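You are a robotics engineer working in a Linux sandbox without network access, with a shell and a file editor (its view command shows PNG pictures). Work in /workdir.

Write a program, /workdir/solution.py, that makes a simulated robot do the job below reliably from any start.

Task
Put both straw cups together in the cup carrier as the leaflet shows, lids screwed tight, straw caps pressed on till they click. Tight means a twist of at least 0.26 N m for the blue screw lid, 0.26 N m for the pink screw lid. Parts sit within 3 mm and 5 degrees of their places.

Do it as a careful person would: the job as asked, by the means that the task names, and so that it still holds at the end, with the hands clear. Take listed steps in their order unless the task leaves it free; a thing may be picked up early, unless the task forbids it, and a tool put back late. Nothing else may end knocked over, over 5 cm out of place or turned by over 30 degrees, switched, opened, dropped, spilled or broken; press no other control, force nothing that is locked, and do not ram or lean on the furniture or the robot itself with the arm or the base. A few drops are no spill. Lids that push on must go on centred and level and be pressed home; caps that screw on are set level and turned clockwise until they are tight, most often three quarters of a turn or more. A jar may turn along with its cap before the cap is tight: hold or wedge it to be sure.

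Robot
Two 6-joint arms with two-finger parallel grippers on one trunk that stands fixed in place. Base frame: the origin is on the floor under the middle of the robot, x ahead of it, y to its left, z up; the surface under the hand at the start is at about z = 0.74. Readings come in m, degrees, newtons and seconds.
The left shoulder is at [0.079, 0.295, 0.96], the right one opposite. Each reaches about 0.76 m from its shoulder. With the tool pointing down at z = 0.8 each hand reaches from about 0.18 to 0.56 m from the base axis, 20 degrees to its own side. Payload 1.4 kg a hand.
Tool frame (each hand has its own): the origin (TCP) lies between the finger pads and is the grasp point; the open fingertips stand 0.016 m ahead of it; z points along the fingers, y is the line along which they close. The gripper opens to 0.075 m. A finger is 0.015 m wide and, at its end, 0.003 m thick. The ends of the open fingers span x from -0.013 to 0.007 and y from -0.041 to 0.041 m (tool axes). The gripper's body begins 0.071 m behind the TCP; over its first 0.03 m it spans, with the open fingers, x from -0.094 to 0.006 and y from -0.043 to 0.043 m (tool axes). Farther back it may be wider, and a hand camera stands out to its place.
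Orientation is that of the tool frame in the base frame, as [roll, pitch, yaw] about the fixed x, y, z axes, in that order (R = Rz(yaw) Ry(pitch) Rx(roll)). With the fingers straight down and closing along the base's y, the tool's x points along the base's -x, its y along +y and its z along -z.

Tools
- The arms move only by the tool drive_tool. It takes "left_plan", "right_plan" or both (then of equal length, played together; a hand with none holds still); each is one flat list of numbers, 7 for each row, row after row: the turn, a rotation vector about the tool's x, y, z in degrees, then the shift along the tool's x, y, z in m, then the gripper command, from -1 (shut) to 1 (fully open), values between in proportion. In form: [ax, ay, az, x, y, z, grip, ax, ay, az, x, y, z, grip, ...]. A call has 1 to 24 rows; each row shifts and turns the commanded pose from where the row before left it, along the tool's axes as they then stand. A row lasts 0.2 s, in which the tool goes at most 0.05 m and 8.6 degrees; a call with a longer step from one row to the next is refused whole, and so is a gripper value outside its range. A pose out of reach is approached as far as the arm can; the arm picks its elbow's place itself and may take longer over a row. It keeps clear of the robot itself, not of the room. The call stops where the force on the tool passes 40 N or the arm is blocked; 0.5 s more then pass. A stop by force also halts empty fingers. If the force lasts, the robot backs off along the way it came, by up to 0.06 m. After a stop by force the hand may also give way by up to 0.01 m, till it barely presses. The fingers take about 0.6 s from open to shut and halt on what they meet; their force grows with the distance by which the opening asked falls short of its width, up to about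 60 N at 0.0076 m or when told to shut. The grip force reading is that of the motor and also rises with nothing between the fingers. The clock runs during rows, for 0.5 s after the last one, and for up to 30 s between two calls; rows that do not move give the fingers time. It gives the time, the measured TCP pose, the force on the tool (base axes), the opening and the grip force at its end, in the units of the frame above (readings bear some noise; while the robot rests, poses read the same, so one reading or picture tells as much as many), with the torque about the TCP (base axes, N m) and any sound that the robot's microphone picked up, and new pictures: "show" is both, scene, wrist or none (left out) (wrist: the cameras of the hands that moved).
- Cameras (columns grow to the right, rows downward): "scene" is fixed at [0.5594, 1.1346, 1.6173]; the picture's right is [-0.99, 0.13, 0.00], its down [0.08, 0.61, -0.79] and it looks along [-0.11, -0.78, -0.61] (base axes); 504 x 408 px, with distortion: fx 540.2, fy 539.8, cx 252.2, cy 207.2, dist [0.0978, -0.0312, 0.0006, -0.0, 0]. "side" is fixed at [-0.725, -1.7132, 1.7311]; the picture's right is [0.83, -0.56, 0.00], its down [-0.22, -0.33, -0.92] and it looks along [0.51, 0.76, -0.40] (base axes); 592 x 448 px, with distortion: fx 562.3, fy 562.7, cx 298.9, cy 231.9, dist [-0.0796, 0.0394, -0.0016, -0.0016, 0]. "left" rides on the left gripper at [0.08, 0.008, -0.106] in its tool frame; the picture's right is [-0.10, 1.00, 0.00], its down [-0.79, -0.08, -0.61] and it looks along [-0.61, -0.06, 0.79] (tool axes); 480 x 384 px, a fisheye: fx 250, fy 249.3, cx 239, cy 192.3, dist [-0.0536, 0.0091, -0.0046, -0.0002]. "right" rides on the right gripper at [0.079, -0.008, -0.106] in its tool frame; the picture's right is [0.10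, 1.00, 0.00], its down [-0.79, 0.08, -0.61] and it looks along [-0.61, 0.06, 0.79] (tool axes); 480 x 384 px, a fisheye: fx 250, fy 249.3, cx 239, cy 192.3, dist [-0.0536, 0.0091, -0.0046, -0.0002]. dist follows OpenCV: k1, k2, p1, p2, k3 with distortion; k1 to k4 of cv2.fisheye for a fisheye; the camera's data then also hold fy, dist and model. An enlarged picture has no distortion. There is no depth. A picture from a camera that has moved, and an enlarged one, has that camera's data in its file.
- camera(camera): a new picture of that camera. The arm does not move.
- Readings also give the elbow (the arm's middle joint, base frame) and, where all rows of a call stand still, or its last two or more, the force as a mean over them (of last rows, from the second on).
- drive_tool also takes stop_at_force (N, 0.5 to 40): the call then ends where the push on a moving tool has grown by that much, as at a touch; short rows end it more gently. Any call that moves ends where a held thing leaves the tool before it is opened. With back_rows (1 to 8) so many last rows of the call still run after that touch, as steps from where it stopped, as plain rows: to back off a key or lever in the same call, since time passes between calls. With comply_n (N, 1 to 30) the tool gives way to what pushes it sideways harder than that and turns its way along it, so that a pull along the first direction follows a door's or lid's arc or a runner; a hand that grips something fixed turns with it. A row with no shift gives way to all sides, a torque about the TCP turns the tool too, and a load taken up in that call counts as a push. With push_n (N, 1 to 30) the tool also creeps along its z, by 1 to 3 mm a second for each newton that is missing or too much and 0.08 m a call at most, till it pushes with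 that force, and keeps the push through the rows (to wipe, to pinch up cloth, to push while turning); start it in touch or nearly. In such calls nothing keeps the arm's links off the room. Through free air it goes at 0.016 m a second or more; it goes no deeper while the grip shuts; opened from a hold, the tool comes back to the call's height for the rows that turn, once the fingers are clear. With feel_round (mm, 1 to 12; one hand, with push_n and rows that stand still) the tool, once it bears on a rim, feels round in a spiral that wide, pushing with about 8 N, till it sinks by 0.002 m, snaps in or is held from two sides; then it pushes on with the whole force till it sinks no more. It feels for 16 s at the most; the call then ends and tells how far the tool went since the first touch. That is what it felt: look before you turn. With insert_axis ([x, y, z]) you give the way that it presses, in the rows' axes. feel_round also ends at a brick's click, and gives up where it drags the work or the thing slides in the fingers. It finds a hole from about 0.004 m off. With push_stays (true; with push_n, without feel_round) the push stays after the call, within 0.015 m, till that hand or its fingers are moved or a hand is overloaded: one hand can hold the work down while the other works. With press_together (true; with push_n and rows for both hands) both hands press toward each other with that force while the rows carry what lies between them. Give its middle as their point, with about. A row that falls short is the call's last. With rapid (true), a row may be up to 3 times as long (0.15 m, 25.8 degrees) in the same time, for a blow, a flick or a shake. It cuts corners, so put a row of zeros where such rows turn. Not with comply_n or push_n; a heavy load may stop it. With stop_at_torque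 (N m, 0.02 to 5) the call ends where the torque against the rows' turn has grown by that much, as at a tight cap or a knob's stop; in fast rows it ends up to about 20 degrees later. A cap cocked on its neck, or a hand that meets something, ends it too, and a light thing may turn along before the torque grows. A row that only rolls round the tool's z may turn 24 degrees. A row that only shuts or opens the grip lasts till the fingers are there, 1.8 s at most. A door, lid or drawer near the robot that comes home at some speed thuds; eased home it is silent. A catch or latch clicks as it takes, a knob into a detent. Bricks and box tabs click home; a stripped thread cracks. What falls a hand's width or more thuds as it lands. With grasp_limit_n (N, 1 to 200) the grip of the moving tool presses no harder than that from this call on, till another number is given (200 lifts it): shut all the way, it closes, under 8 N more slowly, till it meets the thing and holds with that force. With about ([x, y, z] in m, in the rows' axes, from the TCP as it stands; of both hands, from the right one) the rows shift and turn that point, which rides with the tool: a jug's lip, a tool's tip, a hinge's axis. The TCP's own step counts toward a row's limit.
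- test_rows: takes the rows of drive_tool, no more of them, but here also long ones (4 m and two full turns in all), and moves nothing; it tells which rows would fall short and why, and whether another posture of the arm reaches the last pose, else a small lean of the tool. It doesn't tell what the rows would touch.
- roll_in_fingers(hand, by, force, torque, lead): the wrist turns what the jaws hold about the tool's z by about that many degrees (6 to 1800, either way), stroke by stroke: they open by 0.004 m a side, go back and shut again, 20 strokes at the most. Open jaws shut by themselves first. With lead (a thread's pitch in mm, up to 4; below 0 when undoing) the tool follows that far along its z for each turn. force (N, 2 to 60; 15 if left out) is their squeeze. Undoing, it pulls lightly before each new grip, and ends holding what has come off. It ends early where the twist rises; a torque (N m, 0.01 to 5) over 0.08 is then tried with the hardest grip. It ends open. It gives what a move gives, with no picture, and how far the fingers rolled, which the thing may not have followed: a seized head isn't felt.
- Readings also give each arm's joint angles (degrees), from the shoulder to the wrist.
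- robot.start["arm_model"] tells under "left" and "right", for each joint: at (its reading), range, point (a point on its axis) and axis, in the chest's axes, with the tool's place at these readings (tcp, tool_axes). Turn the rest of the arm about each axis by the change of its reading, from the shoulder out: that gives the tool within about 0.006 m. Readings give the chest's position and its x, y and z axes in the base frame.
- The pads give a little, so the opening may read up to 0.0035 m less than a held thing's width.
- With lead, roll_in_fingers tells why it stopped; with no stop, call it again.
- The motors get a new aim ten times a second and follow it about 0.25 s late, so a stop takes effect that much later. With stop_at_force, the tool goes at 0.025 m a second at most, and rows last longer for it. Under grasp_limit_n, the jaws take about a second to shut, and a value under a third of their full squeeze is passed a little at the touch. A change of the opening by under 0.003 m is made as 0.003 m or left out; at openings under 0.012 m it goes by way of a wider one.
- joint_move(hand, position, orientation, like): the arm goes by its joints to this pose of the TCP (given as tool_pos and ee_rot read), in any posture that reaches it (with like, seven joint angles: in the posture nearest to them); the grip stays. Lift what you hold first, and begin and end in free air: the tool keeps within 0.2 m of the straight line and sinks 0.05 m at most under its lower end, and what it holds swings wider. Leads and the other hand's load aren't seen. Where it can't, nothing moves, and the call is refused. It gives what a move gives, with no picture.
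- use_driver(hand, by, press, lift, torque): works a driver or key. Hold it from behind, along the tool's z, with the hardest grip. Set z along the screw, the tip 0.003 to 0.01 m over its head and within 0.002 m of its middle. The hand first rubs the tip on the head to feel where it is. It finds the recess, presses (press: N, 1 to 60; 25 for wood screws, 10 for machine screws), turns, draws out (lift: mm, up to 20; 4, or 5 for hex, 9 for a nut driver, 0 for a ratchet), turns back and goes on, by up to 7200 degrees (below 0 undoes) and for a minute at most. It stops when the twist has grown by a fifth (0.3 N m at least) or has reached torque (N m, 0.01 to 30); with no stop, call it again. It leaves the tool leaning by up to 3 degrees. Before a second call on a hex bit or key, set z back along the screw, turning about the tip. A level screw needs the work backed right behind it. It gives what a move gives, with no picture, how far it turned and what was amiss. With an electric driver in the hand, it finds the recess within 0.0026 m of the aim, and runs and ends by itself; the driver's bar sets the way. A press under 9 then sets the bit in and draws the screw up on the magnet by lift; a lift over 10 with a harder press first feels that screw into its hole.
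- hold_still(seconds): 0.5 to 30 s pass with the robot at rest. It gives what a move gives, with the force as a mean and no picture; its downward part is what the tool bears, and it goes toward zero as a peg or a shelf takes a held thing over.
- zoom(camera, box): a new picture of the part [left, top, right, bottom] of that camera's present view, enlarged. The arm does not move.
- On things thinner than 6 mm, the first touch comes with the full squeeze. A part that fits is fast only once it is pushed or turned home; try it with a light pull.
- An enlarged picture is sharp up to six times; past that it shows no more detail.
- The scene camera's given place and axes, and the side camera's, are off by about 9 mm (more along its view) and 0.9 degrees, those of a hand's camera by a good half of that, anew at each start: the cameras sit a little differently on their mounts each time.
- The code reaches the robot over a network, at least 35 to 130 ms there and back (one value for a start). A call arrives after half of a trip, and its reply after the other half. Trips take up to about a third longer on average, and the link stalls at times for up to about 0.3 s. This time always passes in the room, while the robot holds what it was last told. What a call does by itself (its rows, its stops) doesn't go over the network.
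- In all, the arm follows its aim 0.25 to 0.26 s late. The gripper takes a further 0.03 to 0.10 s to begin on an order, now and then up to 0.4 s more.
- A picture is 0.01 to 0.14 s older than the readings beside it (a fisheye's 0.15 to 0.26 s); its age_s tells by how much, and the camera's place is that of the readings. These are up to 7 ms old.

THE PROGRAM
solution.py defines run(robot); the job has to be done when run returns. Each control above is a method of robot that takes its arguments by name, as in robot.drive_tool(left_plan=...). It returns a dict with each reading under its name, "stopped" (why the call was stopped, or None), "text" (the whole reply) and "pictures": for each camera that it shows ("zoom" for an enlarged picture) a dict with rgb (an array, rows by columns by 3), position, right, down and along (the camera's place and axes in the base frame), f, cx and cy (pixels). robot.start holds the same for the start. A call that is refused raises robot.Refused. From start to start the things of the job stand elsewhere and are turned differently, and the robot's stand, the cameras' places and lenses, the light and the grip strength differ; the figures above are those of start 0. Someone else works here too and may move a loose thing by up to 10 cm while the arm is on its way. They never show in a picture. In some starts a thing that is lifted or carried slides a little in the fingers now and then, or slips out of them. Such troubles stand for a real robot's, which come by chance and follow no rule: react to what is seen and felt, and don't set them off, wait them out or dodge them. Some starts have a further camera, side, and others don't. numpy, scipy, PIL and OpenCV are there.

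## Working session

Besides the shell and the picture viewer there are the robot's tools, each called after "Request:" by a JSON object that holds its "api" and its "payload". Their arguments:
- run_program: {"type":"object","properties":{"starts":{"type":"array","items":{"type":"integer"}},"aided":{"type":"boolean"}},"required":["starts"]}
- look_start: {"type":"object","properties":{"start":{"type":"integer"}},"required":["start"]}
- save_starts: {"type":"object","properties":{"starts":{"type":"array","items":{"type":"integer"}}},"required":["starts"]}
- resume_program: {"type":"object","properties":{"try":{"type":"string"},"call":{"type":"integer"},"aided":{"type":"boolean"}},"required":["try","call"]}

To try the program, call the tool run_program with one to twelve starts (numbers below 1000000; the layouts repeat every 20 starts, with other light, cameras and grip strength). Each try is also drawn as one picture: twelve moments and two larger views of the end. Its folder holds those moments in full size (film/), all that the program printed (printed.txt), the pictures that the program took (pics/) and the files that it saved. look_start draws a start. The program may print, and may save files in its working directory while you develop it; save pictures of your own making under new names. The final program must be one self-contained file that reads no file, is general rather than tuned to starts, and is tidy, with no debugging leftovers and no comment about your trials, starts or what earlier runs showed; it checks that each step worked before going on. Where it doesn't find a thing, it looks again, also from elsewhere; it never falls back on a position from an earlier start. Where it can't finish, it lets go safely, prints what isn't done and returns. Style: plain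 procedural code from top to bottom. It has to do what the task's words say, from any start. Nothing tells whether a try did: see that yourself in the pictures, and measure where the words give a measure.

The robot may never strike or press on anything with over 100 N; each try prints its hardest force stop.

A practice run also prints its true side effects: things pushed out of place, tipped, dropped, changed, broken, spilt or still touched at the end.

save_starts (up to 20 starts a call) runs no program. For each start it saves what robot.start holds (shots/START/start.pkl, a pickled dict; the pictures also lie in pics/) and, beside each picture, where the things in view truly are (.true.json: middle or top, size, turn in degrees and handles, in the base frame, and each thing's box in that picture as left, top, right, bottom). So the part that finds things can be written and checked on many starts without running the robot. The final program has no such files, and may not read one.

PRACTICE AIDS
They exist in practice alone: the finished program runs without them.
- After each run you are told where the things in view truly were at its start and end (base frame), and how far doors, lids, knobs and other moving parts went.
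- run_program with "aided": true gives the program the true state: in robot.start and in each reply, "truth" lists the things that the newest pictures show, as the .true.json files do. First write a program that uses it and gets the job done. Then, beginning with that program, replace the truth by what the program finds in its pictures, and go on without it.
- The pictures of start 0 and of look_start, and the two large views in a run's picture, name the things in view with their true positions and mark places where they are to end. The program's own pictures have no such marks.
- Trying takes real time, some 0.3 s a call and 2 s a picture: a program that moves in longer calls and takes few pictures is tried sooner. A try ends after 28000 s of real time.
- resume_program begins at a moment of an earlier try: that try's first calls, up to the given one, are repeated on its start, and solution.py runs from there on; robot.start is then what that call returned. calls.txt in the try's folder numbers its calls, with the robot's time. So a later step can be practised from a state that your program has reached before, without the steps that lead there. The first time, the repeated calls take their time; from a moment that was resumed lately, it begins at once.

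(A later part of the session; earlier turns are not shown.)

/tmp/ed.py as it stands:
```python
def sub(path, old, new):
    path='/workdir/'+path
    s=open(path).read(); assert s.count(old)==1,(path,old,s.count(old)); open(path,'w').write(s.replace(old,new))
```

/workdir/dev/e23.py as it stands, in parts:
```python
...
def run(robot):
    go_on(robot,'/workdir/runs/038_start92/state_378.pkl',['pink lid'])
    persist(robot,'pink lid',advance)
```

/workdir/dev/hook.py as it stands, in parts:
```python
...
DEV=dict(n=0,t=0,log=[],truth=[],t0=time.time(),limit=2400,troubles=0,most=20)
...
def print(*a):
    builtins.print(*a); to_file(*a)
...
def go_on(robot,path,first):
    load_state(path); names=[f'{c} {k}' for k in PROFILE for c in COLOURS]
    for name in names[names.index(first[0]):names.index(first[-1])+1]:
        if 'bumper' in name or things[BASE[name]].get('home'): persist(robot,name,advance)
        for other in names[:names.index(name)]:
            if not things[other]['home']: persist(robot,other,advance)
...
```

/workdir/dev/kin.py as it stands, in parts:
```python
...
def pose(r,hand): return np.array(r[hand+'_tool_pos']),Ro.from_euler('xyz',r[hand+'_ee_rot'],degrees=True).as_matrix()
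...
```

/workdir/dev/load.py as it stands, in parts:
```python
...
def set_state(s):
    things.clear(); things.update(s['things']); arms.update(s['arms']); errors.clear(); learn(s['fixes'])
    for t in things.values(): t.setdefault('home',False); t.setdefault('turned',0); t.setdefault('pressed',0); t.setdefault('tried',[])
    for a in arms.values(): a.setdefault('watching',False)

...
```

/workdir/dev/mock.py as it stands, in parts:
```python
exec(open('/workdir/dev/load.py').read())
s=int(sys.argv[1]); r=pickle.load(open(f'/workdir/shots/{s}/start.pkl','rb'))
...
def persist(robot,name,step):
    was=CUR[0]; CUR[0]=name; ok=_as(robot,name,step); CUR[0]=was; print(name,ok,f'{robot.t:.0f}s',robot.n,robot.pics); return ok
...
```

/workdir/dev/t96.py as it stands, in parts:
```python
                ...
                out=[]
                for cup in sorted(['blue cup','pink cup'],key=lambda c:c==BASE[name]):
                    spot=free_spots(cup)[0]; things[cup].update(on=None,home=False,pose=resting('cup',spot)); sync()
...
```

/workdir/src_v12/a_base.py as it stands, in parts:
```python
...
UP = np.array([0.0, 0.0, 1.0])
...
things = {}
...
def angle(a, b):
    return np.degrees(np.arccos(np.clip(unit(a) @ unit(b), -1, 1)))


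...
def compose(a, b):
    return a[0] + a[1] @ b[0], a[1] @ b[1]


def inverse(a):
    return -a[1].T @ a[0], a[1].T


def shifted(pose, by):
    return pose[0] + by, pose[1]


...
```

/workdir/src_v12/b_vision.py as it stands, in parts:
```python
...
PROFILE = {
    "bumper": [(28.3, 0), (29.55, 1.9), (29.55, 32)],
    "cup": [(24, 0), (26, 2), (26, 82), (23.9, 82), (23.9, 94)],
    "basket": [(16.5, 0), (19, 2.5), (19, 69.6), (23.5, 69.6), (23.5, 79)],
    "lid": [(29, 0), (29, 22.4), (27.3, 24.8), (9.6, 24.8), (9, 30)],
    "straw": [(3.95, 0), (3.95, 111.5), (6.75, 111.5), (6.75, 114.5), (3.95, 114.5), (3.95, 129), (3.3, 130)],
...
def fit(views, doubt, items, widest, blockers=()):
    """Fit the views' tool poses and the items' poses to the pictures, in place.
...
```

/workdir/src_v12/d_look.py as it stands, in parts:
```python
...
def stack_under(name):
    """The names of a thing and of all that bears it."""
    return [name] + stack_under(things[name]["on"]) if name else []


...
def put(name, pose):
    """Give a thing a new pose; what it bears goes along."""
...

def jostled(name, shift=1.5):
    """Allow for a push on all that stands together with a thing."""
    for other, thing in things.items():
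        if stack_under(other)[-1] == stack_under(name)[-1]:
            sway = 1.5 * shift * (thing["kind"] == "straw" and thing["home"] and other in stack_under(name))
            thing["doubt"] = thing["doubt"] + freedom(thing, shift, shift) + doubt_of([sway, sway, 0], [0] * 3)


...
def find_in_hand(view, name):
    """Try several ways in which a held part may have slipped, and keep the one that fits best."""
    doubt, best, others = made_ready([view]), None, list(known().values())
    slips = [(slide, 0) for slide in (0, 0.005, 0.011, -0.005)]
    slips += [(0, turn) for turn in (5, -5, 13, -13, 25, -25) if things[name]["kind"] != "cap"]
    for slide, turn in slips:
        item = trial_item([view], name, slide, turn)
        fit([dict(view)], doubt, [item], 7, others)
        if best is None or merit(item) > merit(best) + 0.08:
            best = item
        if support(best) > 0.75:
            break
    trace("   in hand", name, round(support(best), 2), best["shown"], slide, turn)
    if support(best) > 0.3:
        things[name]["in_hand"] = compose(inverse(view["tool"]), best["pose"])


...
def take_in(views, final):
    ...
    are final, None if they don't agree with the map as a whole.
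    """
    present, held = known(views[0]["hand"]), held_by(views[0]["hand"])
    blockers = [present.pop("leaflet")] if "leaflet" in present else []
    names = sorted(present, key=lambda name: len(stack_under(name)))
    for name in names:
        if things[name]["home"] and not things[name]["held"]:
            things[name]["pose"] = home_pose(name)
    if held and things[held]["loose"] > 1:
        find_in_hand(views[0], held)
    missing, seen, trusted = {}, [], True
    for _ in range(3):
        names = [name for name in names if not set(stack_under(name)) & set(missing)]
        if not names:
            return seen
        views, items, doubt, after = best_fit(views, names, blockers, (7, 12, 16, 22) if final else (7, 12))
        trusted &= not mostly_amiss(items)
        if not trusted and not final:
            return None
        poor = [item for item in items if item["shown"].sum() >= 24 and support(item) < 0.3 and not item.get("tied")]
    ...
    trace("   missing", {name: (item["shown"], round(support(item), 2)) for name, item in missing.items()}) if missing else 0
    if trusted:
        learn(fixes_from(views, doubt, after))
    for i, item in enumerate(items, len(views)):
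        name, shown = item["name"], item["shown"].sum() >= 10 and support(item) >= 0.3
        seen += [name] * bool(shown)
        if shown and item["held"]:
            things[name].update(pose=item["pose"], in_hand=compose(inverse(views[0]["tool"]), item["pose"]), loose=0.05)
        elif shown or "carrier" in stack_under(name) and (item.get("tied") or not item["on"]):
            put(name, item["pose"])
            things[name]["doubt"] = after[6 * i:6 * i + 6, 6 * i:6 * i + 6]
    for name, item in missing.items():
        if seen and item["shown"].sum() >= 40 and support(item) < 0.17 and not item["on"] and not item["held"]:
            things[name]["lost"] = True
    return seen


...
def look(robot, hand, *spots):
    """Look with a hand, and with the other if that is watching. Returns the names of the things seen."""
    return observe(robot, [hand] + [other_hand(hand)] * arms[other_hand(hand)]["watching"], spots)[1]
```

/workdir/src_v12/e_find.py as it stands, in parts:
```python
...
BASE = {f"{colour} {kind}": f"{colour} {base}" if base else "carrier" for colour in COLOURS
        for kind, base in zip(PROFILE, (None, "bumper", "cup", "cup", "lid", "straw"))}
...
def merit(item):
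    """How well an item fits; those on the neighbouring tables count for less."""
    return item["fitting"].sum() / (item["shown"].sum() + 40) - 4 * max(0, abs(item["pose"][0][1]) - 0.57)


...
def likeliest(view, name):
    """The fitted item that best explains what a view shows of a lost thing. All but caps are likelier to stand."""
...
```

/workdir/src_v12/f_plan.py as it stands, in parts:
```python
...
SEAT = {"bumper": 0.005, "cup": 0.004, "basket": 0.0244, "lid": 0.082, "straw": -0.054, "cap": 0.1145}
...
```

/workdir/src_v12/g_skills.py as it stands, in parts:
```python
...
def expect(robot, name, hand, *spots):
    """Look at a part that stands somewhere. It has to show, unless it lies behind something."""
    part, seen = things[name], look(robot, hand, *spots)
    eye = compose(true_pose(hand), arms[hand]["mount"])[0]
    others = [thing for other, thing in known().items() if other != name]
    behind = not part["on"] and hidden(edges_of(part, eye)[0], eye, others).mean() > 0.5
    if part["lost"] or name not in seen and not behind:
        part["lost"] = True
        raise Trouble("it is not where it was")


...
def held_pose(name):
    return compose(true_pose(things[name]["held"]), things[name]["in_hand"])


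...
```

```bash
cd /workdir; sed -n 1,148p src/e_find.py; grep -n "^def edges_of" -B2 -A75 src/b_vision.py
```

```text
# ---------------------------------------------------------------- finding things

WANTED = {"carrier": ("carrier", "white"), "stand": ("stand", "wood"), "leaflet": ("leaflet", "white"),
          **{f"{colour} {kind}": (kind, "white" if kind == "basket" else colour) for colour in COLOURS for kind in PROFILE}}
BASE = {f"{colour} {kind}": f"{colour} {base}" if base else "carrier" for colour in COLOURS
        for kind, base in zip(PROFILE, (None, "bumper", "cup", "cup", "lid", "straw"))}
WORK_AREA = (np.array([0.18, -0.64]), np.array([0.85, 0.64]))
LYING_LEAN = {"basket": 3.7, "straw": 1.4}
LEAFLET_LEAN = 60
STRAW_HOLE = np.array([0.03, 0, 0.005])
# Where the left hand first looks from, the right one opposite: x, y, z, tip outward, turn.
SURVEY = [(0.34, 0.39, 0.975, 0, 0), (0.48, 0.37, 0.99, 15, 0), (0.47, 0.14, 0.99, 15, 0),
          (0.35, 0.13, 0.98, 0, 0), (0.36, 0.17, 0.95, 10, -75)]
# The ways to look at a spot: tip outward, turn, how far to one side it shows, and distance.
OUTLOOKS = (0, 15, 30, 42, 55), (0, -20, 20, -40, 40, -80, 80), (0, -20, 20), (0.19, 0.23, 0.28, 0.34, 0.41)
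SEARCH_SPOTS = [np.array([x, y, TABLE]) for x in (0.28, 0.46, 0.64) for y in (-0.5, -0.25, 0, 0.25, 0.5)]


def resting(kind, spot, heading=0, tip=0):
    """The pose of a round part on the table, tipped by 0, 90 or 180 degrees toward a heading."""
    radii, heights = np.transpose(PROFILE[kind]) / 1000
    R = about("z", heading) @ about("y", tip - (tip == 90) * LYING_LEAN.get(kind, 0))
    lowest = (heights * R[2, 2] - radii * np.hypot(*R[:2, 2])).min()
    return np.array([*(spot[:2] - R[:2, 2] * heights[-1] / 2), TABLE - lowest]), R


def colour_map(picture, colour):
    tone = tones(picture["image"])[..., CHANNEL[colour]]
    return picture["free"] * (cv2.morphologyEx(tone, cv2.MORPH_TOPHAT, np.ones((13, 13))) if colour == "white" else tone)


def patches(view, colour, height):
    """The patches of a colour as they would lie at a height: middle, area and heading of each."""
    picture, camera = view["pictures"][0], compose(view["tool"], view["mount"])
    if colour not in picture:
        tone, picture[colour] = colour_map(picture, colour), []
        for level in (0.35, 0.6, 0.9):
            mask = cv2.morphologyEx((tone > level).view(np.uint8), cv2.MORPH_CLOSE, np.ones((5, 5)))
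            outlines = cv2.findContours(mask, cv2.RETR_LIST, cv2.CHAIN_APPROX_SIMPLE)[0]
            picture[colour] += [outline[:, 0] for outline in outlines if cv2.contourArea(outline) > 20]
    for outline in picture[colour]:
        points = on_level(picture, camera, outline, TABLE + height)[:, :2]
        m = cv2.moments(cv2.convexHull(1000 * points.astype(np.float32)))
        spot = np.array([m["m10"], m["m01"]]) / max(m["m00"], 1) / 1000
        slant = np.linalg.norm(spot - camera[0][:2]) / (camera[0][2] - TABLE - height)
        if slant < 1.6 and (spot > WORK_AREA[0]).all() and (spot < WORK_AREA[1]).all():
            yield spot, m["m00"], np.degrees(np.arctan2(2 * m["mu11"], m["mu20"] - m["mu02"])) / 2, slant


def guesses(view, kind, colour):
    """Poses that a thing may have at the start, going by the patches of colour in a view."""
    if kind == "carrier":
        for label, side in zip(COLOURS, (-1, 1)):
            for spot, area, heading, _ in patches(view, label, CARRIER[2] / 1000):
                for R in (about("z", heading), about("z", heading + 180)) if 300 < area < 1000 else ():
                    yield np.r_[spot, TABLE] - R @ [side * POCKET[0] / 1000, np.mean(LABEL[1:]) / 1000, 0], R
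    elif kind == "leaflet":
        R = about("z", -90) @ about("x", LEAFLET_LEAN)
        for label, across in zip(COLOURS, LEAFLET_DISC):
            disc = R @ [across / 1000, LEAFLET_DISC[2] / 1000, 0]
            for spot, area, _, _ in patches(view, label, disc[2]):
                if 1000 < area < 5000 and spot[0] > 0.55:
                    yield np.r_[spot - disc[:2], TABLE], R
    elif kind == "stand":
        for spot, area, heading, _ in patches(view, colour, STAND[2] / 2000):
            if 5000 < area < 18000:
                R = about("z", heading)
                yield np.r_[spot, TABLE], R @ about("z", 180 * (R[:, 0] @ things["stand"]["pose"][1][:, 0] < 0))
    elif kind == "cap":
        yield from lying_guesses(view, kind, colour)
    elif kind != "straw":
        width, length = 2 * max(PROFILE[kind])[0], PROFILE[kind][-1][1]
        for spot, area, _, slant in patches(view, colour, length / 2000):
            if 0.45 < area / (0.79 * width ** 2 + width * length * slant) < 1.5:
                yield resting(kind, spot)
        for spot, area, _, _ in patches(view, colour, length / 1000) if kind in ("cup", "basket") else ():
            if 0.3 < area / (0.79 * width ** 2) < 1.4:
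                yield resting(kind, spot)


def lying_guesses(view, kind, colour):
    width, length = 2 * max(PROFILE[kind])[0], PROFILE[kind][-1][1]
    for spot, area, heading, slant in patches(view, colour, width / 2000):
        if 0.4 < area / (width * length * np.hypot(1, slant)) < 1.7:
            for turn in range(0, 360, 180 if length > 1.5 * width else 60):
                yield resting(kind, spot, heading + turn, 90)


def wider_guesses(view, name):
    """More poses for a thing that was lost: as it last was, lying, or on either end wherever its colour shows."""
    (kind, colour), (p, R), last = WANTED[name], things[name]["pose"], middle(things[name])
    if kind not in PROFILE:
        yield p, R
        return
    for turn in (0, 180):
        yield resting(kind, last, np.degrees(np.arctan2(R[1, 2], R[0, 2])) + turn, 90)
    yield from lying_guesses(view, kind, colour)
    picture, camera = view["pictures"][0], compose(view["tool"], view["mount"])
    at, height = np.argwhere(colour_map(picture, colour) > 0.5)[::3, ::-1], TABLE + PROFILE[kind][-1][1] / 2000
    points = on_level(picture, camera, at, height)
    points = points[(np.linalg.norm(points - camera[0], axis=1) < 0.36) & ~hidden(points, camera[0], known().values())]
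    cells, counts = np.unique(np.round(points[:, :2] / 0.016), axis=0, return_counts=True)
    for spot, tip in product([last, *0.016 * cells[np.argsort(-counts)[:50]]], (0, 180)):
        yield resting(kind, spot, 0, tip)


def perches(name):
    """What a part may rest on other than the table, and its poses there."""
    kind, base = things[name]["kind"], BASE.get(name)
    if kind == "straw" and not lost("stand"):
        for side in (-1, 1):
            yield "stand", (compose(things["stand"]["pose"], (STRAW_HOLE * [side, 1, 1], np.eye(3)))[0], np.eye(3))
    if "in_hand" in things[name] and not lost(base):
        for lift in (0, ENTRY[kind] / 2, ENTRY[kind]):
            yield base, shifted(seat_of(name), lift * UP)


def overlaps(item):
    """Whether an item on the table stands where a known thing does."""
    spot = np.r_[middle(item), 0.004][None]
    return not item["on"] and any(distances(spot, boxes_of({name: thing})).min() < 0 for name, thing in known().items())


def search(views, name, more=()):
    """Fit a thing wherever the views suggest it. Returns the fitted items that hold up."""
    made_ready(views)
    (kind, colour), tried, found = WANTED[name], [], []
    axis, others = 2 if kind in PROFILE else 0, list(known(views[0]["hand"]).values())
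    poses = [pose for view in views for pose in guesses(view, kind, colour)]
    for on, pose in [*perches(name), *((None, pose) for pose in [*poses, *more])]:
        item = dict(kind=kind, colour=colour, pose=pose, on=on, pivot=PROFILE[kind][-1][1] / 2000 if axis else 0)
        if overlaps(item) or not on and any(np.linalg.norm(pose[0] - p) < 0.008 and angle(pose[1][:, axis], R[:, axis]) < 25
                                            for p, R in tried):
            continue
        item["doubt"] = freedom(item, 1.5 if on else 12, 20) + (on == BASE.get(name, "")) * doubt_of([4, 4, 0], [2, 2, 4])
        near = sorted(views, key=lambda view: -in_sight(view, item))
        tried.append(pose)
        for count in (1, 4)[:len(views)]:
            item.update(pose=pose, views=[dict(view) for view in near[:count]])
            widest = 5 if on == "stand" else 16 if np.linalg.norm(middle(item) - near[0]["tool"][0]) < 0.17 else 12
            fit(item["views"], made_ready(item["views"]), [item], widest, others)
            if support(item) < 0.3 or overlaps(item):
                break
        else:
            found.append(dict(item, name=name))
        tried.append(item["pose"])
    return found

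116-
117-
118:def edges_of(thing, eye):
119-    """A thing's edges as seen from a point: places, directions, inward vectors, channels and the samples' flags."""
120-    kind, (p, R) = thing["kind"], thing["pose"]
121-    key = kind, thing["colour"]
122-    if key not in edge_cache:
123-        edge_cache[key] = fixed_edges(*key)
124-    edges, slotted, eye = edge_cache[key], close_basket(thing, eye), 1000 * R.T @ (eye - p)
125-    view = unit(eye - edges[:, :3])
126-    a, b = (view * edges[:, 9:12]).sum(1), (view * edges[:, 12:15]).sum(1)
127-    edges = [edges[np.where(edges[:, 16] > 0, a * b < 0, a > 0.2)]]
128-    profile = PROFILE.get(kind, [])
129-    for (radius, low), (radius_above, high) in zip(profile, profile[1:]):
130-        if radius == radius_above and np.hypot(*eye[:2]) > 1.3 * radius:
131-            count = int(max(3, min(high - low, 60) / 2.5))
132-            heights = low + (high - low) * (np.arange(count) + 0.5) / count
133-            if slotted and low < SLOTS[0]:
134-                heights = np.array(UNSLOTTED)
135-            for sign in (-1, 1):
136-                turn = np.arctan2(eye[1], eye[0]) + sign * np.arccos(radius / np.hypot(*eye[:2]))
137-                radial = np.array([np.cos(turn), np.sin(turn), 0])
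138-                edges.append(samples(radius * radial + np.outer(heights, UP), UP, -radial,
139-                                     CHANNEL[thing["colour"]], radial, radial))
140-    edges = np.vstack(edges)
141-    return (p + edges[:, :3] @ (thing.get("squeeze", np.eye(3)) @ R).T / 1000, edges[:, 3:6] @ R.T,
142-            edges[:, 6:9] @ R.T, edges[:, 15].astype(int), edges[:, 16] > 0, edges[:, 17], edges[:, 18] > 0)
143-
144-
145-def solids(kind):
146-    """A thing as cylinders (radius, low, high) or as one box (low corner, high corner)."""
147-    if kind in PROFILE:
148-        profile = PROFILE[kind]
149-        return [((r0 + r1) / 2000, z0 / 1000, z1 / 1000)
150-                for (r0, z0), (r1, z1) in zip(profile, profile[1:]) if z1 > z0]
151-    if kind == "leaflet":
152-        return [(np.array([-LEAFLET[0], 0, -6]) / 1000, np.array([LEAFLET[0], LEAFLET[1], 0]) / 1000)]
153-    size = np.array(CARRIER if kind == "carrier" else STAND) / 1000
154-    return [(size * [-1, -1, 0], size)]
155-
156-
157-def middle(thing):
158-    kind = thing["kind"]
159-    return point_on(thing["pose"], PROFILE[kind][-1][1] / 2000 if kind in PROFILE else 0.008)
160-
161-
162-def hidden(points, eye, among):
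163-    """Which points have one of these things between them and the eye."""
164-    covered, sights, skin = np.zeros(len(points), bool), unit(points - eye), 0.0005
165-    for thing in among:
166-        toward = middle(thing) - eye
167-        near = np.flatnonzero(sights @ toward > np.sqrt(max(0, toward @ toward - EXTENT[thing["kind"]] ** 2)))
168-        if not len(near):
169-            continue
170-        p, R = thing["pose"]
171-        R = np.linalg.solve(thing["squeeze"], R) if "squeeze" in thing else R
172-        start, ray = (points[near] - p) @ R, (eye - points[near]) @ R + 1e-9
173-        for solid in solids(thing["kind"]):
174-            if len(solid) == 2:
175-                a, b = (solid[0] + skin - start) / ray, (solid[1] - skin - start) / ray
176-                enter, leave = np.minimum(a, b).max(1), np.maximum(a, b).min(1)
177-            else:
178-                radius, low, high = solid
179-                a, b = (low + skin / 2 - start[:, 2]) / ray[:, 2], (high - skin / 2 - start[:, 2]) / ray[:, 2]
180-                run = (ray[:, :2] ** 2).sum(1)
181-                closest = -(start[:, :2] * ray[:, :2]).sum(1) / run
182-                half = np.sqrt(np.maximum(closest ** 2 - ((start[:, :2] ** 2).sum(1) - (radius - skin) ** 2) / run, 0))
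183-                enter = np.maximum(np.minimum(a, b), closest - half)
184-                leave = np.minimum(np.maximum(a, b), closest + half)
185-            covered[near] |= np.minimum(leave, 1) > np.maximum(enter, 0) + 1e-6
186-    return covered
187-
188-
189-def behind_spheres(points, eye, spheres):
190-    sights, toward = points - eye, spheres[:, :3] - eye
191-    nearest = np.clip(unit(sights) @ toward.T, 0, np.linalg.norm(sights, axis=1)[:, None])
192-    return ((toward ** 2).sum(1) - 2 * nearest * (unit(sights) @ toward.T) + nearest ** 2 < spheres[:, 3] ** 2).any(1)
193-
```

```bash
cd /workdir; export OMP_NUM_THREADS=1 OPENBLAS_NUM_THREADS=1; cat > dev/t97.py <<'EOF'
exec(open('/workdir/dev/load.py').read())
import copy
good=pickle.load(open('/workdir/runs/038_start92/state_378.pkl','rb'))
for n in (386,389,395,398,401,404,414):
  for name in ('blue cup','pink cup','carrier'):
    s,views,tr=pickle.load(open(f'/workdir/runs/041_start92/view_{n}.pkl','rb')); set_state(s)
    things.update(copy.deepcopy(good['things'])); true=things[name]['pose'][0].copy()
    put(name,shifted(things[name]['pose'],np.array([0.01,0.015,0])*(name=='carrier'))); things[name]['lost']=True
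    t=time.time(); item=likeliest(views[0],name)
    print(n,name,*([item['on'],1000*(item['pose'][0]-true),round(angle(item['pose'][1][:,2],UP),1),round(merit(item),2),item['shown']] if item else ['-']),end=' | ')
  print()
EOF
python3 dev/t97.py; python3 - <<'EOF'
exec(open('/tmp/ed.py').read())
sub('src/d_look.py','''def jostled(name, shift=1.5):
''','''def burden(name, pose):
    """Copies of all that a thing bears, as they would stand if it had this pose."""
    base, copies = things[name], []
    for other, thing in things.items():
        if thing["on"] == name:
            seat = (SEAT[thing["kind"]] * UP, np.eye(3)) if base["kind"] in PROFILE else compose(inverse(base["pose"]), thing["pose"])
            copies += [dict(thing, pose=compose(pose, seat)), *burden(other, compose(pose, seat))]
    return copies


def jostled(name, shift=1.5):
''')
sub('src/d_look.py','''        fit([dict(view)], doubt, [item], 7, others)
''','''        fit([dict(view)], doubt, [item], 7, others + burden(name, item["pose"]))
''')
sub('src/d_look.py','''    if held and things[held]["loose"] > 1:
        find_in_hand(views[0], held)
''','''    if held and things[held]["loose"] > 1:
        find_in_hand(views[0], held)
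    blockers += burden(held, held_pose(held)) if held else []
''')
sub('src/d_look.py','''        elif shown or "carrier" in stack_under(name) and (item.get("tied") or not item["on"]):
''','''        elif shown or name == "carrier" or any(name in (other["name"], other["on"]) for other in items if other.get("tied")):
''')
sub('src/e_find.py','[item], widest, others)','[item], widest, others + burden(name, pose))')
sub('src/g_skills.py','''    """Look at a part that stands somewhere. It has to show, unless it lies behind something."""
    part, seen = things[name], look(robot, hand, *spots)
''','''    """Look at a part that stands somewhere. It or what it bears has to show, unless it lies behind something."""
    part = things[name]
    seen = any(name in stack_under(other) for other in look(robot, hand, *spots))
''')
sub('src/g_skills.py','if part["lost"] or name not in seen and not behind:','if part["lost"] or not seen and not behind:')
EOF
echo; python3 dev/t97.py; grep -n "^def fit" -A95 src/b_vision.py | sed -n 1,125p
```

```text
386 blue cup None [-19.68   2.84  83.86] 180.0 0.36 [98] | 386 pink cup None [215.56  64.06 -10.2 ] 0.0 0.28 [24] | 386 carrier None [ 2.03  0.39 -1.17] 0.0 0.64 [566] | 
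389 blue cup blue bumper [ 6.77 -0.64 30.26] 12.4 0.35 [113] | 389 pink cup - | 389 carrier None [-0.1   0.67 -1.17] 0.0 0.74 [285] | 
395 blue cup blue bumper [-0.11 -6.64 16.13] 7.8 0.41 [103] | 395 pink cup None [19.5  -0.36 83.8 ] 180.0 0.29 [38] | 395 carrier None [-0.87 -0.53 -1.17] 0.0 0.73 [432] | 
398 blue cup blue bumper [ 4.92  3.81 33.45] 12.1 0.33 [257] | 398 pink cup pink bumper [-0.89  4.87 26.38] 3.9 0.35 [257] | 398 carrier None [-0.7   2.03 -1.17] 0.0 0.64 [509] | 
401 blue cup None [ 3.24 18.04 15.86] 90.0 0.36 [37] | 401 pink cup None [  0.7   -7.57 -10.2 ] 0.0 0.29 [116] | 401 carrier - | 
404 blue cup blue bumper [-1.07  0.56 32.2 ] 5.2 0.36 [294] | 404 pink cup None [ -8.73   8.72 -10.2 ] 0.0 0.32 [51] | 404 carrier None [-0.41  0.57 -1.17] 0.0 0.55 [323] | 
414 blue cup blue bumper [-4.2  -3.22  5.05] 5.7 0.33 [50] | 414 pink cup - | 414 carrier None [-1.61  3.14 -1.17] 0.0 0.66 [192] | 

386 blue cup None [ 4.01  9.46 83.86] 180.0 0.36 [98] | 386 pink cup pink bumper [ 2.96  3.42 14.11] 4.0 0.62 [117] | 386 carrier None [ 1.79  0.37 -1.17] 0.0 0.88 [367] | 
389 blue cup blue bumper [-0.28  3.88 11.  ] 3.1 0.53 [74] | 389 pink cup - | 389 carrier None [-0.07  0.66 -1.17] 0.0 0.85 [232] | 
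395 blue cup None [ 14.75  30.05 -10.14] 0.0 0.36 [47] | 395 pink cup pink bumper [-7.66  1.03 20.5 ] 6.5 0.49 [64] | 395 carrier None [-0.83 -0.51 -1.17] 0.0 0.87 [342] | 
398 blue cup None [  0.18   2.69 -10.14] 0.0 0.43 [57] | 398 pink cup pink bumper [0.92 5.43 2.63] 4.2 0.57 [124] | 398 carrier None [-0.77  2.09 -1.17] 0.0 0.87 [327] | 
401 blue cup None [ 25.37  83.31 -10.14] 0.0 0.33 [20] | 401 pink cup pink bumper [ 0.48 -4.14 15.68] 5.2 0.41 [74] | 401 carrier None [ 1.72 26.92  0.  ] 0.0 0.26 [36] | 
404 blue cup blue bumper [-1.56 -1.95 28.99] 3.1 0.51 [153] | 404 pink cup pink bumper [-2.05 -3.89 22.56] 7.6 0.3 [20] | 404 carrier None [-0.43  0.65 -1.17] 0.0 0.81 [195] | 
414 blue cup blue bumper [-2.36 -8.68 39.61] 8.2 0.27 [19] | 414 pink cup - | 414 carrier None [-1.1   1.1  -1.17] 0.0 0.76 [136] | 
369:def fit(views, doubt, items, widest, blockers=()):
370-    """Fit the views' tool poses and the items' poses to the pictures, in place.
371-
372-    doubt is the covariance of the tools about their "expected" poses. Each item is a thing with a covariance of its
373-    own under "doubt"; a "held" one moves with the first tool, a "tied" one with what it is on. The items get "shown"
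374-    (edge samples in each view) and "fitting" (those of them that fit). Returns the covariance after the fit.
375-    """
376-    first, last = 6 * len(views), 6 * len(views) + 6 * len(items)
377-    prior = prior_of(doubt, items)
378-    riding = np.array([bool(item.get("held")) for item in items])
379-    total = np.r_[np.ravel([twist_between(view["expected"], view["tool"]) for view in views]), np.zeros(7 * len(items))]
380-    for reach in narrowing(widest):
381-        pivots, rows = np.array([pivot_of(item) for item in items]), []
382-        for v, view in enumerate(views):
383-            points, owner, offset, strength, slope = match(view, items, blockers, reach)
384-            J, each, scale = np.zeros((len(points), len(prior))), np.arange(len(points)), np.linalg.norm(slope, axis=1)
385-            J[:, :6] = leverage(points, slope, views[0]["tool"][0]) * riding[owner, None]
386-            J[:, 6 * v:6 * v + 6] -= leverage(points, slope, view["tool"][0])
387-            J[each[:, None], first + 6 * owner[:, None] + np.arange(6)] = leverage(points, slope, pivots[owner])
388-            J[each, last + owner] = -scale
389-            noise = (0.2 + 0.04 * reach) ** 2 + (0.0001 * scale) ** 2
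390-            crowd = np.maximum(1, np.bincount(owner, minlength=len(items))[owner] / 30)
391-            rows.append((J, offset, strength / noise / crowd, owner * len(views) + v))
392-        J, offset, weight, group = (np.concatenate(column) for column in zip(*rows))
393-        step = np.zeros(len(prior))
394-        for width in (1, 0.6, 0.4, 0.3, 0.3):
395-            robust = weight / (1 + ((offset - J @ step) / (width * reach)) ** 2) ** 2
396-            information = J.T @ (J * robust[:, None]) + prior
397-            step = np.linalg.solve(information, J.T @ (robust * offset) - prior @ total)
398-        total[:last] += step[:last]
399-        before = views[0]["tool"]
400-        for view, twist in zip(views, step[:first].reshape(-1, 6)):
401-            view["tool"] = twisted(view["tool"], twist)
402-        for item, pivot, twist, rides in zip(items, pivots, step[first:last].reshape(-1, 6), riding):
403-            turn = rot(twist[:3])
404-            item["pose"] = pivot + twist[3:] + turn @ (item["pose"][0] - pivot), turn @ item["pose"][1]
405-            if rides:
406-                item["pose"] = compose(views[0]["tool"], compose(inverse(before), item["pose"]))
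407-    fitting = (weight > 0) & (abs(offset - J @ step) < 1)
408-    for key, which in (("shown", group), ("fitting", group[fitting])):
409-        for item, counts in zip(items, np.bincount(which, minlength=len(items) * len(views)).reshape(len(items), -1)):
410-            item[key] = counts
411-    return np.linalg.inv(information)[:last, :last]
412-
413-
414-def support(item):
415-    return item["fitting"].sum() / max(1, item["shown"].sum())
416-
417-
418-def finger_edges(gap):
419-    rows = []
420-    for side in (-1, 1):
421-        corners = finger_points(FINGER_EDGE, gap, side)
422-        inside = corners[[0, 1, 3, 4]].mean(0)
423-        for a, b, count in zip(corners, corners[1:], (24, 6, 10, 24)):
424-            points = a + np.outer((np.arange(count) + 0.5) / count, b - a)
425-            rows.append(np.c_[points, np.tile(unit(b - a), (count, 1)), points - inside])
426-    rows = np.vstack(rows)
427-    return rows[:, :3], rows[:, 3:6], rows[:, 6:], np.full(len(rows), CHANNEL["white"]), np.zeros(len(rows), bool)
428-
429-
430:def fit_fingers(picture, mount, shift):
431-    """Fit a camera's place to the outline of its open fingers, starting from a shift of it. Returns the fit's merit and the place."""
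432-    edges, total = finger_edges(WIDE_OPEN), np.r_[0, 0, 0, mount[1] @ shift]
433-    prior = np.diag(np.r_[np.radians([0.35] * 3), [0.004] * 3] ** -2.0)
434-    mount = twisted(mount, total)
435-    for reach in narrowing(12):
436-        seen, offset, strength, slope = measure(picture, mount, edges, reach)
437-        J, step = -leverage(edges[0][seen], slope, mount[0]), np.zeros(6)
438-        for width in (1, 0.6, 0.4, 0.3):
439-            weight = strength / (1 + ((offset - J @ step) / (width * reach)) ** 2) / (0.25 * reach) ** 2
440-            step = np.linalg.solve(J.T @ (J * weight[:, None]) + prior, J.T @ (weight * offset) - prior @ total)
441-        mount, total = twisted(mount, step), total + step
442-    return np.mean(strength * (abs(offset) < 1)) - total @ prior @ total / 500, mount
443-
444-
445-def calibrate_camera(hand, pictures):
446-    """Find a camera's colour cast, and its true place on the hand. Returns whether the fingers show as they should."""
447-    mount, fits = nominal_mount(hand), []
448-    free = free_pixels(pictures[0], mount, WIDE_OPEN)
449-    free[170:] = False
450-    grey = np.median(np.concatenate([picture["rgb"][free] for picture in pictures]), axis=0)
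451-    arms[hand]["balance"] = (grey.mean() / grey).astype(np.float32)
452-    for image in np.percentile([picture["rgb"] for picture in pictures], (100, 60), axis=0):
453-        image = cv2.GaussianBlur(np.minimum(image, 0.8 * grey.mean()).astype(np.float32), (0, 0), 0.7)
454-        picture = dict(pictures[0], image=image, free=np.ones(free.shape, bool))
455-        fits += [fit_fingers(picture, mount, np.array([right, down, 0]) / 1000) for right in (-6, 0, 6) for down in (-12, -6, 0, 6, 12)]
456-    score, arms[hand]["mount"] = max(fits, key=lambda option: option[0])
457-    trace("camera", hand, round(score, 2), 1000 * (arms[hand]["mount"][0] - mount[0]))
458-    return score > 0.8
```

```bash
cd /workdir; ls; cat dev/mk.sh dev/final.sh dev/mockall.sh dev/e23.py; wc -l src/*.py; diff -r src src_v12
```

```text
__pycache__
all.txt
dev
final_v12.py
pics
runs
shots
solution.py
src
src_v1
src_v10
src_v11
src_v12
src_v2
src_v3
src_v4
src_v5
src_v6
src_v7
src_v8
src_v9
start0
v
#!/bin/bash
# dev build: mk.sh [experiment]
cd /workdir; cat src/*.py dev/hook.py $1 > solution.py; echo "run = guarded(run)" >> solution.py; python3 -m py_compile solution.py
#!/bin/bash
cd /workdir; python3 - <<'P'
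import glob,re
s=''.join(open(f).read() for f in sorted(glob.glob('src/*.py')))
s=re.sub(r'\n *if [^\n]*:\n *trace\([^\n]*(?=\n {4}\S)','',s) if False else s
s=''.join(l for l in s.splitlines(True) if not l.lstrip().startswith('trace(') and not l.rstrip().endswith('# dev'))
open('solution.py','w').write(s.rstrip('\n')+'\n')
P
python3 -m py_compile solution.py; python3 -m pyflakes solution.py 2>/dev/null; wc solution.py
#!/bin/bash
cd /workdir; export OMP_NUM_THREADS=1 OPENBLAS_NUM_THREADS=1
one(){ echo "L$1 $(python3 dev/mock.py $1 2>&1 | grep -v " True " | sed 's/ *stand by//' | uniq | tr '\n' ' ' | cut -c1-330)"; }
export -f one; echo ${@:-$(seq 0 19)} | tr ' ' '\n' | xargs -P2 -I{} bash -c 'one {}'
_pt=plan_tightening
def plan_tightening(name):
    return () if things[BASE[name]]['home'] else _pt(name)
def run(robot):
    go_on(robot,'/workdir/runs/038_start92/state_378.pkl',['pink lid'])
    persist(robot,'pink lid',advance)
   232 src/a_base.py
   458 src/b_vision.py
   317 src/c_motion.py
   266 src/d_look.py
   321 src/e_find.py
   245 src/f_plan.py
   434 src/g_skills.py
   127 src/h_job.py
  2400 total
diff -r src/d_look.py src_v12/d_look.py
59,68d58
< def burden(name, pose):
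<     """Copies of all that a thing bears, as they would stand if it had this pose."""
<     base, copies = things[name], []
<     for other, thing in things.items():
<         if thing["on"] == name:
<             seat = (SEAT[thing["kind"]] * UP, np.eye(3)) if base["kind"] in PROFILE else compose(inverse(base["pose"]), thing["pose"])
<             copies += [dict(thing, pose=compose(pose, seat)), *burden(other, compose(pose, seat))]
<     return copies
< 
< 
166c156
<         fit([dict(view)], doubt, [item], 7, others + burden(name, item["pose"]))
---
>         fit([dict(view)], doubt, [item], 7, others)
218d207
<     blockers += burden(held, held_pose(held)) if held else []
243c232
<         elif shown or name == "carrier" or any(name in (other["name"], other["on"]) for other in items if other.get("tied")):
---
>         elif shown or "carrier" in stack_under(name) and (item.get("tied") or not item["on"]):
diff -r src/e_find.py src_v12/e_find.py
141c141
<             fit(item["views"], made_ready(item["views"]), [item], widest, others + burden(name, pose))
---
>             fit(item["views"], made_ready(item["views"]), [item], widest, others)
diff -r src/g_skills.py src_v12/g_skills.py
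39,41c39,40
<     """Look at a part that stands somewhere. It or what it bears has to show, unless it lies behind something."""
<     part = things[name]
<     seen = any(name in stack_under(other) for other in look(robot, hand, *spots))
---
>     """Look at a part that stands somewhere. It has to show, unless it lies behind something."""
>     part, seen = things[name], look(robot, hand, *spots)
45c44
<     if part["lost"] or not seen and not behind:
---
>     if part["lost"] or name not in seen and not behind:
diff -r src/h_job.py src_v12/h_job.py
49c49
<         plan = plan_tightening(name)
---
>         plan, neighbour = plan_tightening(name), f"{COLOURS[1 - COLOURS.index(part['colour'])]} cup"
52,53c52,53
<         else:
<             make_room(robot, name)
---
>         elif not things[neighbour]["home"] or not persist(robot, neighbour, clear_away):
>             raise Trouble("there is no room for both hands")
59,65d58
< 
< 
< def make_room(robot, name):
<     """Where both hands can't get at a lid, stand the other cup aside; if that is not enough, its own cup too."""
<     cups = [other for other, thing in things.items() if thing["kind"] == "cup" and thing["home"]]
<     if not cups or not persist(robot, min(cups, key=lambda cup: cup == BASE[name]), clear_away):
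<         raise Trouble("there is no room for both hands")
```

```bash
cd /workdir; cat dev/hook.py; cat src/h_job.py; dev/mockall.sh
```

```text
import pickle,time,re,os
np.set_printoptions(precision=2,suppress=True,linewidth=170,legacy='1.25')
DEV=dict(n=0,t=0,log=[],truth=[],t0=time.time(),limit=2400,troubles=0,most=20)
import sys,types
_m=types.ModuleType('gripmod'); _m.Grip=Grip; Grip.__module__='gripmod'; sys.modules['gripmod']=_m
def light_state():
    return dict(things=things,arms=arms,fixes=errors.get('fixes'),heard=heard,n=DEV['n'])
import builtins
def to_file(*a):
    with open('trace.txt','a') as f: builtins.print(*a,file=f)
def print(*a):
    builtins.print(*a); to_file(*a)
def trace(*a):
    to_file(f"[{DEV['n']} {DEV['t']:.0f}s]",*a)
    if a[0]=='STATE':
        pickle.dump(light_state(),open(f'state_{DEV["n"]}.pkl','wb'))
        if a[1] in BASE: truth(a[1])
    if a[0] in('align','entering','stroke'): truth(*(stack_under(BASE[a[1]])[:2][::-1]+[a[1]] if a[1] in BASE else [f'{c} {k}' for c in COLOURS for k in('lid','cup')]))
def load_state(path):
    s=pickle.load(open(path,'rb')); things.update(s['things']); arms.update(s['arms']); heard[:]=s['heard']; DEV['n']=s['n']
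    errors.clear(); learn(s['fixes'])
    for t in things.values(): t.setdefault('turned',0); t.setdefault('home',False); t.setdefault('pressed',0); t.setdefault('tried',[])
    for a in arms.values(): a.setdefault('watching',False)
def truth(*names):
    names=['basket' if 'basket' in n else n.replace(' lid',' screw lid').replace(' cap',' straw cap') for n in names]
    out=[f"{t['name']} {t['centre'][:2]} z{t['foot_top_z'][0]} yaw {t['yaw']:.0f} t{t['tilt']}" for n in names for t in DEV['truth'] if t['name'].endswith(n)]
    if out: to_file('        truth',' | '.join(out))
class Spy:
    def __init__(s,robot): s.r=robot; s.start=robot.start; s.Refused=robot.Refused
    def __getattr__(s,name):
        def call(**kw):
            if DEV['t']>DEV['limit'] or DEV['troubles']>DEV['most']: raise RuntimeError('dev limit')
            r=getattr(s.r,name)(**kw); DEV['n']+=1; DEV['t']=r.get('time_s',DEV['t'])
            if r.get('truth') and name=='camera': DEV['truth']=r['truth']
            extra=[l for l in r['text'].split('\n') if (not re.match(r'(time_s|left|right|chest|[\d.]+ times)',l) or 'reach' in l) and l.strip()]
            if extra and name not in('camera','zoom'): trace('   TEXT',' | '.join(extra)[:300])
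            DEV['log'].append((DEV['n'],name,{k:v for k,v in r.items() if k not in('pictures','truth','text')},{h:arms[h]['aim'].copy() for h in arms}))
            return r
        return call
_take_in,_fit=take_in,best_fit
def best_fit(*a):
    r=_fit(*a); DEV['views'],DEV['items']=r[:2]; return r
def take_in(views,final):
    pickle.dump((light_state(),views,DEV['truth']),open(f'view_{DEV["n"]:03d}.pkl','wb'))
    seen=_take_in(views,final)
    if seen is None: trace('  AMISS')
    m=[n for n,t in things.items() if t['lost']]
    for k,view in enumerate(DEV['views']):
        d=twist_between(view['expected'],view['tool'])
        trace('  look',view['hand'][0],'innov',np.r_[np.degrees(d[:3]),1000*d[3:]].round(1),' '.join(f"{i['name'].replace('blue ','b').replace('pink ','p')}:{i['shown'][k]}/{i['fitting'][k]/i['shown'][k]:.1f}" for i in DEV['items'] if len(i['shown'])>k and i['shown'][k]>=10),'LOST %s'%m if m else '')
    return seen
def guarded(f):
    def run(robot):
        robot=Spy(robot)
        try: f(robot)
        finally:
            pickle.dump(DEV['log'],open('log.pkl','wb')); trace('real',round(time.time()-DEV['t0']))
    return run
def go_on(robot,path,first):
    load_state(path); names=[f'{c} {k}' for k in PROFILE for c in COLOURS]
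    for name in names[names.index(first[0]):names.index(first[-1])+1]:
        if 'bumper' in name or things[BASE[name]].get('home'): persist(robot,name,advance)
        for other in names[:names.index(name)]:
            if not things[other]['home']: persist(robot,other,advance)
_recover=recover
def recover(robot,name):
    DEV['troubles']+=1; return _recover(robot,name)
def resumed(robot,paths,first):
    pic=list(robot.start['pictures'].values())[-1]
    def far(path):
        s=pickle.load(open(path,'rb'))
        return min(np.linalg.norm(compose(tool_at(h,s['arms'][h]['q']),nominal_mount(h))[0]-pic['position']) for h in HANDS)
    path=min(paths,key=far); print('from',path,round(far(path),4)); go_on(robot,path,first)
# ---------------------------------------------------------------- the job

def recover(robot, name):
    """After a trouble, free the fingers unless they carry the part, and take the hands up."""
    part = things[name]
    for hand in HANDS:
        if arms[hand]["watching"]:
            park(robot, hand)
    if part["held"] and not part["on"]:
        lift_out(robot, name)
        check_hold(robot, name)
        return
    if part["held"]:
        let_go(robot, name, opening(part["kind"]))
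    heights = {hand: true_pose(hand)[0][2] - TABLE for hand in HANDS}
    low = sorted((hand for hand in HANDS if heights[hand] < 0.21), key=heights.get)
    for hand in low[::-1]:
        set_gap(robot, hand, max(arms[hand]["gap"], opening(part["kind"])))
        rise(robot, hand, max(0.04, 0.13 - heights[hand]))
        if hand != low[0]:
            park(robot, hand)


def advance(robot, name, stuck):
    """Do the next thing that a part needs. Returns whether it needs nothing more."""
    part = things[name]
    for other in (stack_under(BASE[name]) + stack_under(name))[::-1]:
        if things[other]["lost"] or other == name and not part["held"] and not upright(part):
            find(robot, other)
    if part["held"]:
        (put_aside if stuck else insert)(robot, name)
        return False
    for other, thing in things.items():
        if thing["lost"] and not thing.get("sought") and other != "leaflet":
            thing["sought"] = True
            find(robot, other)
    part["home"] = settled(name)
    if not part["home"]:
        grip, spin, relay = plan_move(name)
        pick(robot, name, grip, spin)
        heard.clear()
        if relay:
            set_down(robot, name, [relay])
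        else:
            insert(robot, name)
    elif part["kind"] == "lid" and part["turned"] < FREE_TURNING:
        screw(robot, name)
    elif part["kind"] == "lid" and not part.get("tight"):
        plan = plan_tightening(name)
        if plan:
            tighten(robot, name, *plan)
        else:
            make_room(robot, name)
    elif part["kind"] == "cap" and (not snapped() or angle(part["pose"][1][:, 2], UP) > 1.4 + 0.3 * part["pressed"]):
        click(robot, name)
    else:
        return True
    return False


def make_room(robot, name):
    """Where both hands can't get at a lid, stand the other cup aside; if that is not enough, its own cup too."""
    cups = [other for other, thing in things.items() if thing["kind"] == "cup" and thing["home"]]
    if not cups or not persist(robot, min(cups, key=lambda cup: cup == BASE[name]), clear_away):
        raise Trouble("there is no room for both hands")


def clear_away(robot, name, stuck):
    """Do the next thing to stand a cup aside, with what is in it. Returns whether it stands aside."""
    cup = things[name]
    cup["home"] = False
    if cup["held"]:
        put_aside(robot, name)
    elif cup["lost"]:
        find(robot, name)
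    elif cup["on"] and not stuck:
        pick(robot, name, *plan_move(name)[:2])
    return not cup["on"] and not cup["held"]


def persist(robot, name, step):
    """Repeat a step with a part till it is done, starting afresh after each trouble. Returns whether that worked."""
    troubles = berth["waived"] = 0
    for _ in range(14):
        try:
            if troubles:
                recover(robot, name)
            done, troubles = step(robot, name, troubles >= 3), 0
            trace("STATE", name, done)
            if done:
                return True
        except (Trouble, robot.Refused, np.linalg.LinAlgError) as trouble:
            print(f"{name}: {trouble}")
            troubles += 1
            if troubles == 6:
                break
    with suppress(Trouble, robot.Refused):
        recover(robot, name)
        if things[name]["held"]:
            put_aside(robot, name)
    with suppress(Trouble, robot.Refused):
        if things[name]["held"]:
            things[name]["lost"] = True
            let_go(robot, name, WIDE_OPEN)
    return False


def run(robot):
    for hand in HANDS:
        q = joints_read(robot.start, hand)
        arms[hand] = dict(q=q, aim=q + SAG, lag=np.zeros(6), travel=np.zeros(6), gap=WIDE_OPEN, grip=1.0,
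                          mount=nominal_mount(hand), watching=False)
        arms[hand]["told"] = told_mount(hand, robot.start["pictures"][hand])
    parts, done = [f"{colour} {kind}" for kind in PROFILE for colour in COLOURS], []
    try:
        survey(robot)
        trace("STATE", "surveyed")
        for name in parts:
            if BASE[name] in ["carrier", *done] and persist(robot, name, advance):
                done.append(name)
            done = [other for other in done if things[other]["home"] or persist(robot, other, advance)]
        for hand in HANDS:
            park(robot, hand)
    except (Trouble, robot.Refused) as trouble:
        print(trouble)
    undone = [name for name in parts if name not in done]
    print("Not done: " + ", ".join(undone) if undone else "Both cups are together.")
L1 Both cups are together. T 674 elbow (47, 'pink lid') cpu 31 
L0 Both cups are together. T 760 elbow (47, 'blue basket') cpu 34 
L2 Both cups are together. T 731 elbow (47, 'pink lid') cpu 33 
L3 Both cups are together. T 802 elbow (46, 'blue cap') cpu 41 
L4 Both cups are together. T 650 elbow (49, 'blue cup') cpu 32 
L5 Both cups are together. T 724 elbow (44, 'blue cap') cpu 33 
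L6 Both cups are together. T 703 elbow (50, 'blue lid') cpu 30 
L7 Both cups are together. T 697 elbow (44, 'blue cap') cpu 35 
L8 Both cups are together. T 664 elbow (43, 'pink cap') cpu 32 
L9 Both cups are together. T 645 elbow (46, 'pink basket') cpu 31 
L10 Both cups are together. T 666 elbow (46, 'pink lid') cpu 30 
L11 Both cups are together. T 715 elbow (40, 'pink cap') cpu 33 
L12 Both cups are together. T 730 elbow (47, 'blue basket') cpu 33 
L13 Both cups are together. T 687 elbow (43, 'pink straw') cpu 33 
L14 Both cups are together. T 684 elbow (43, 'blue cap') cpu 36 
L15 Both cups are together. T 724 elbow (47, 'pink cup') cpu 34 
L16 Both cups are together. T 708 elbow (42, 'blue lid') cpu 31 
L17 Both cups are together. T 681 elbow (46, 'blue straw') cpu 36 
L18 Both cups are together. T 633 elbow (46, 'pink cap') cpu 30 
L19 Both cups are together. T 671 elbow (42, 'blue lid') cpu 32 
```

```bash
cd /workdir; cat > dev/e23.py <<'E'
DEV['limit']=900; DEV['most']=3
_pt=plan_tightening
def plan_tightening(name):
    return () if things[BASE[name]]['home'] else _pt(name)
def run(robot):
    go_on(robot,'/workdir/runs/038_start92/state_378.pkl',['pink lid'])
    persist(robot,'pink lid',advance)
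E
grep -n "^ *378\b" runs/038_start92/calls.txt | cut -c1-200; dev/mk.sh dev/e23.py; cp -r src src_v13; ls runs/041*/ | head
```

```text
378:378 494.4 s zoom
calls.txt
film
film.png
log.pkl
pics
printed.txt
solution.py
trace.txt
view_1002.pkl
view_1005.pkl
```

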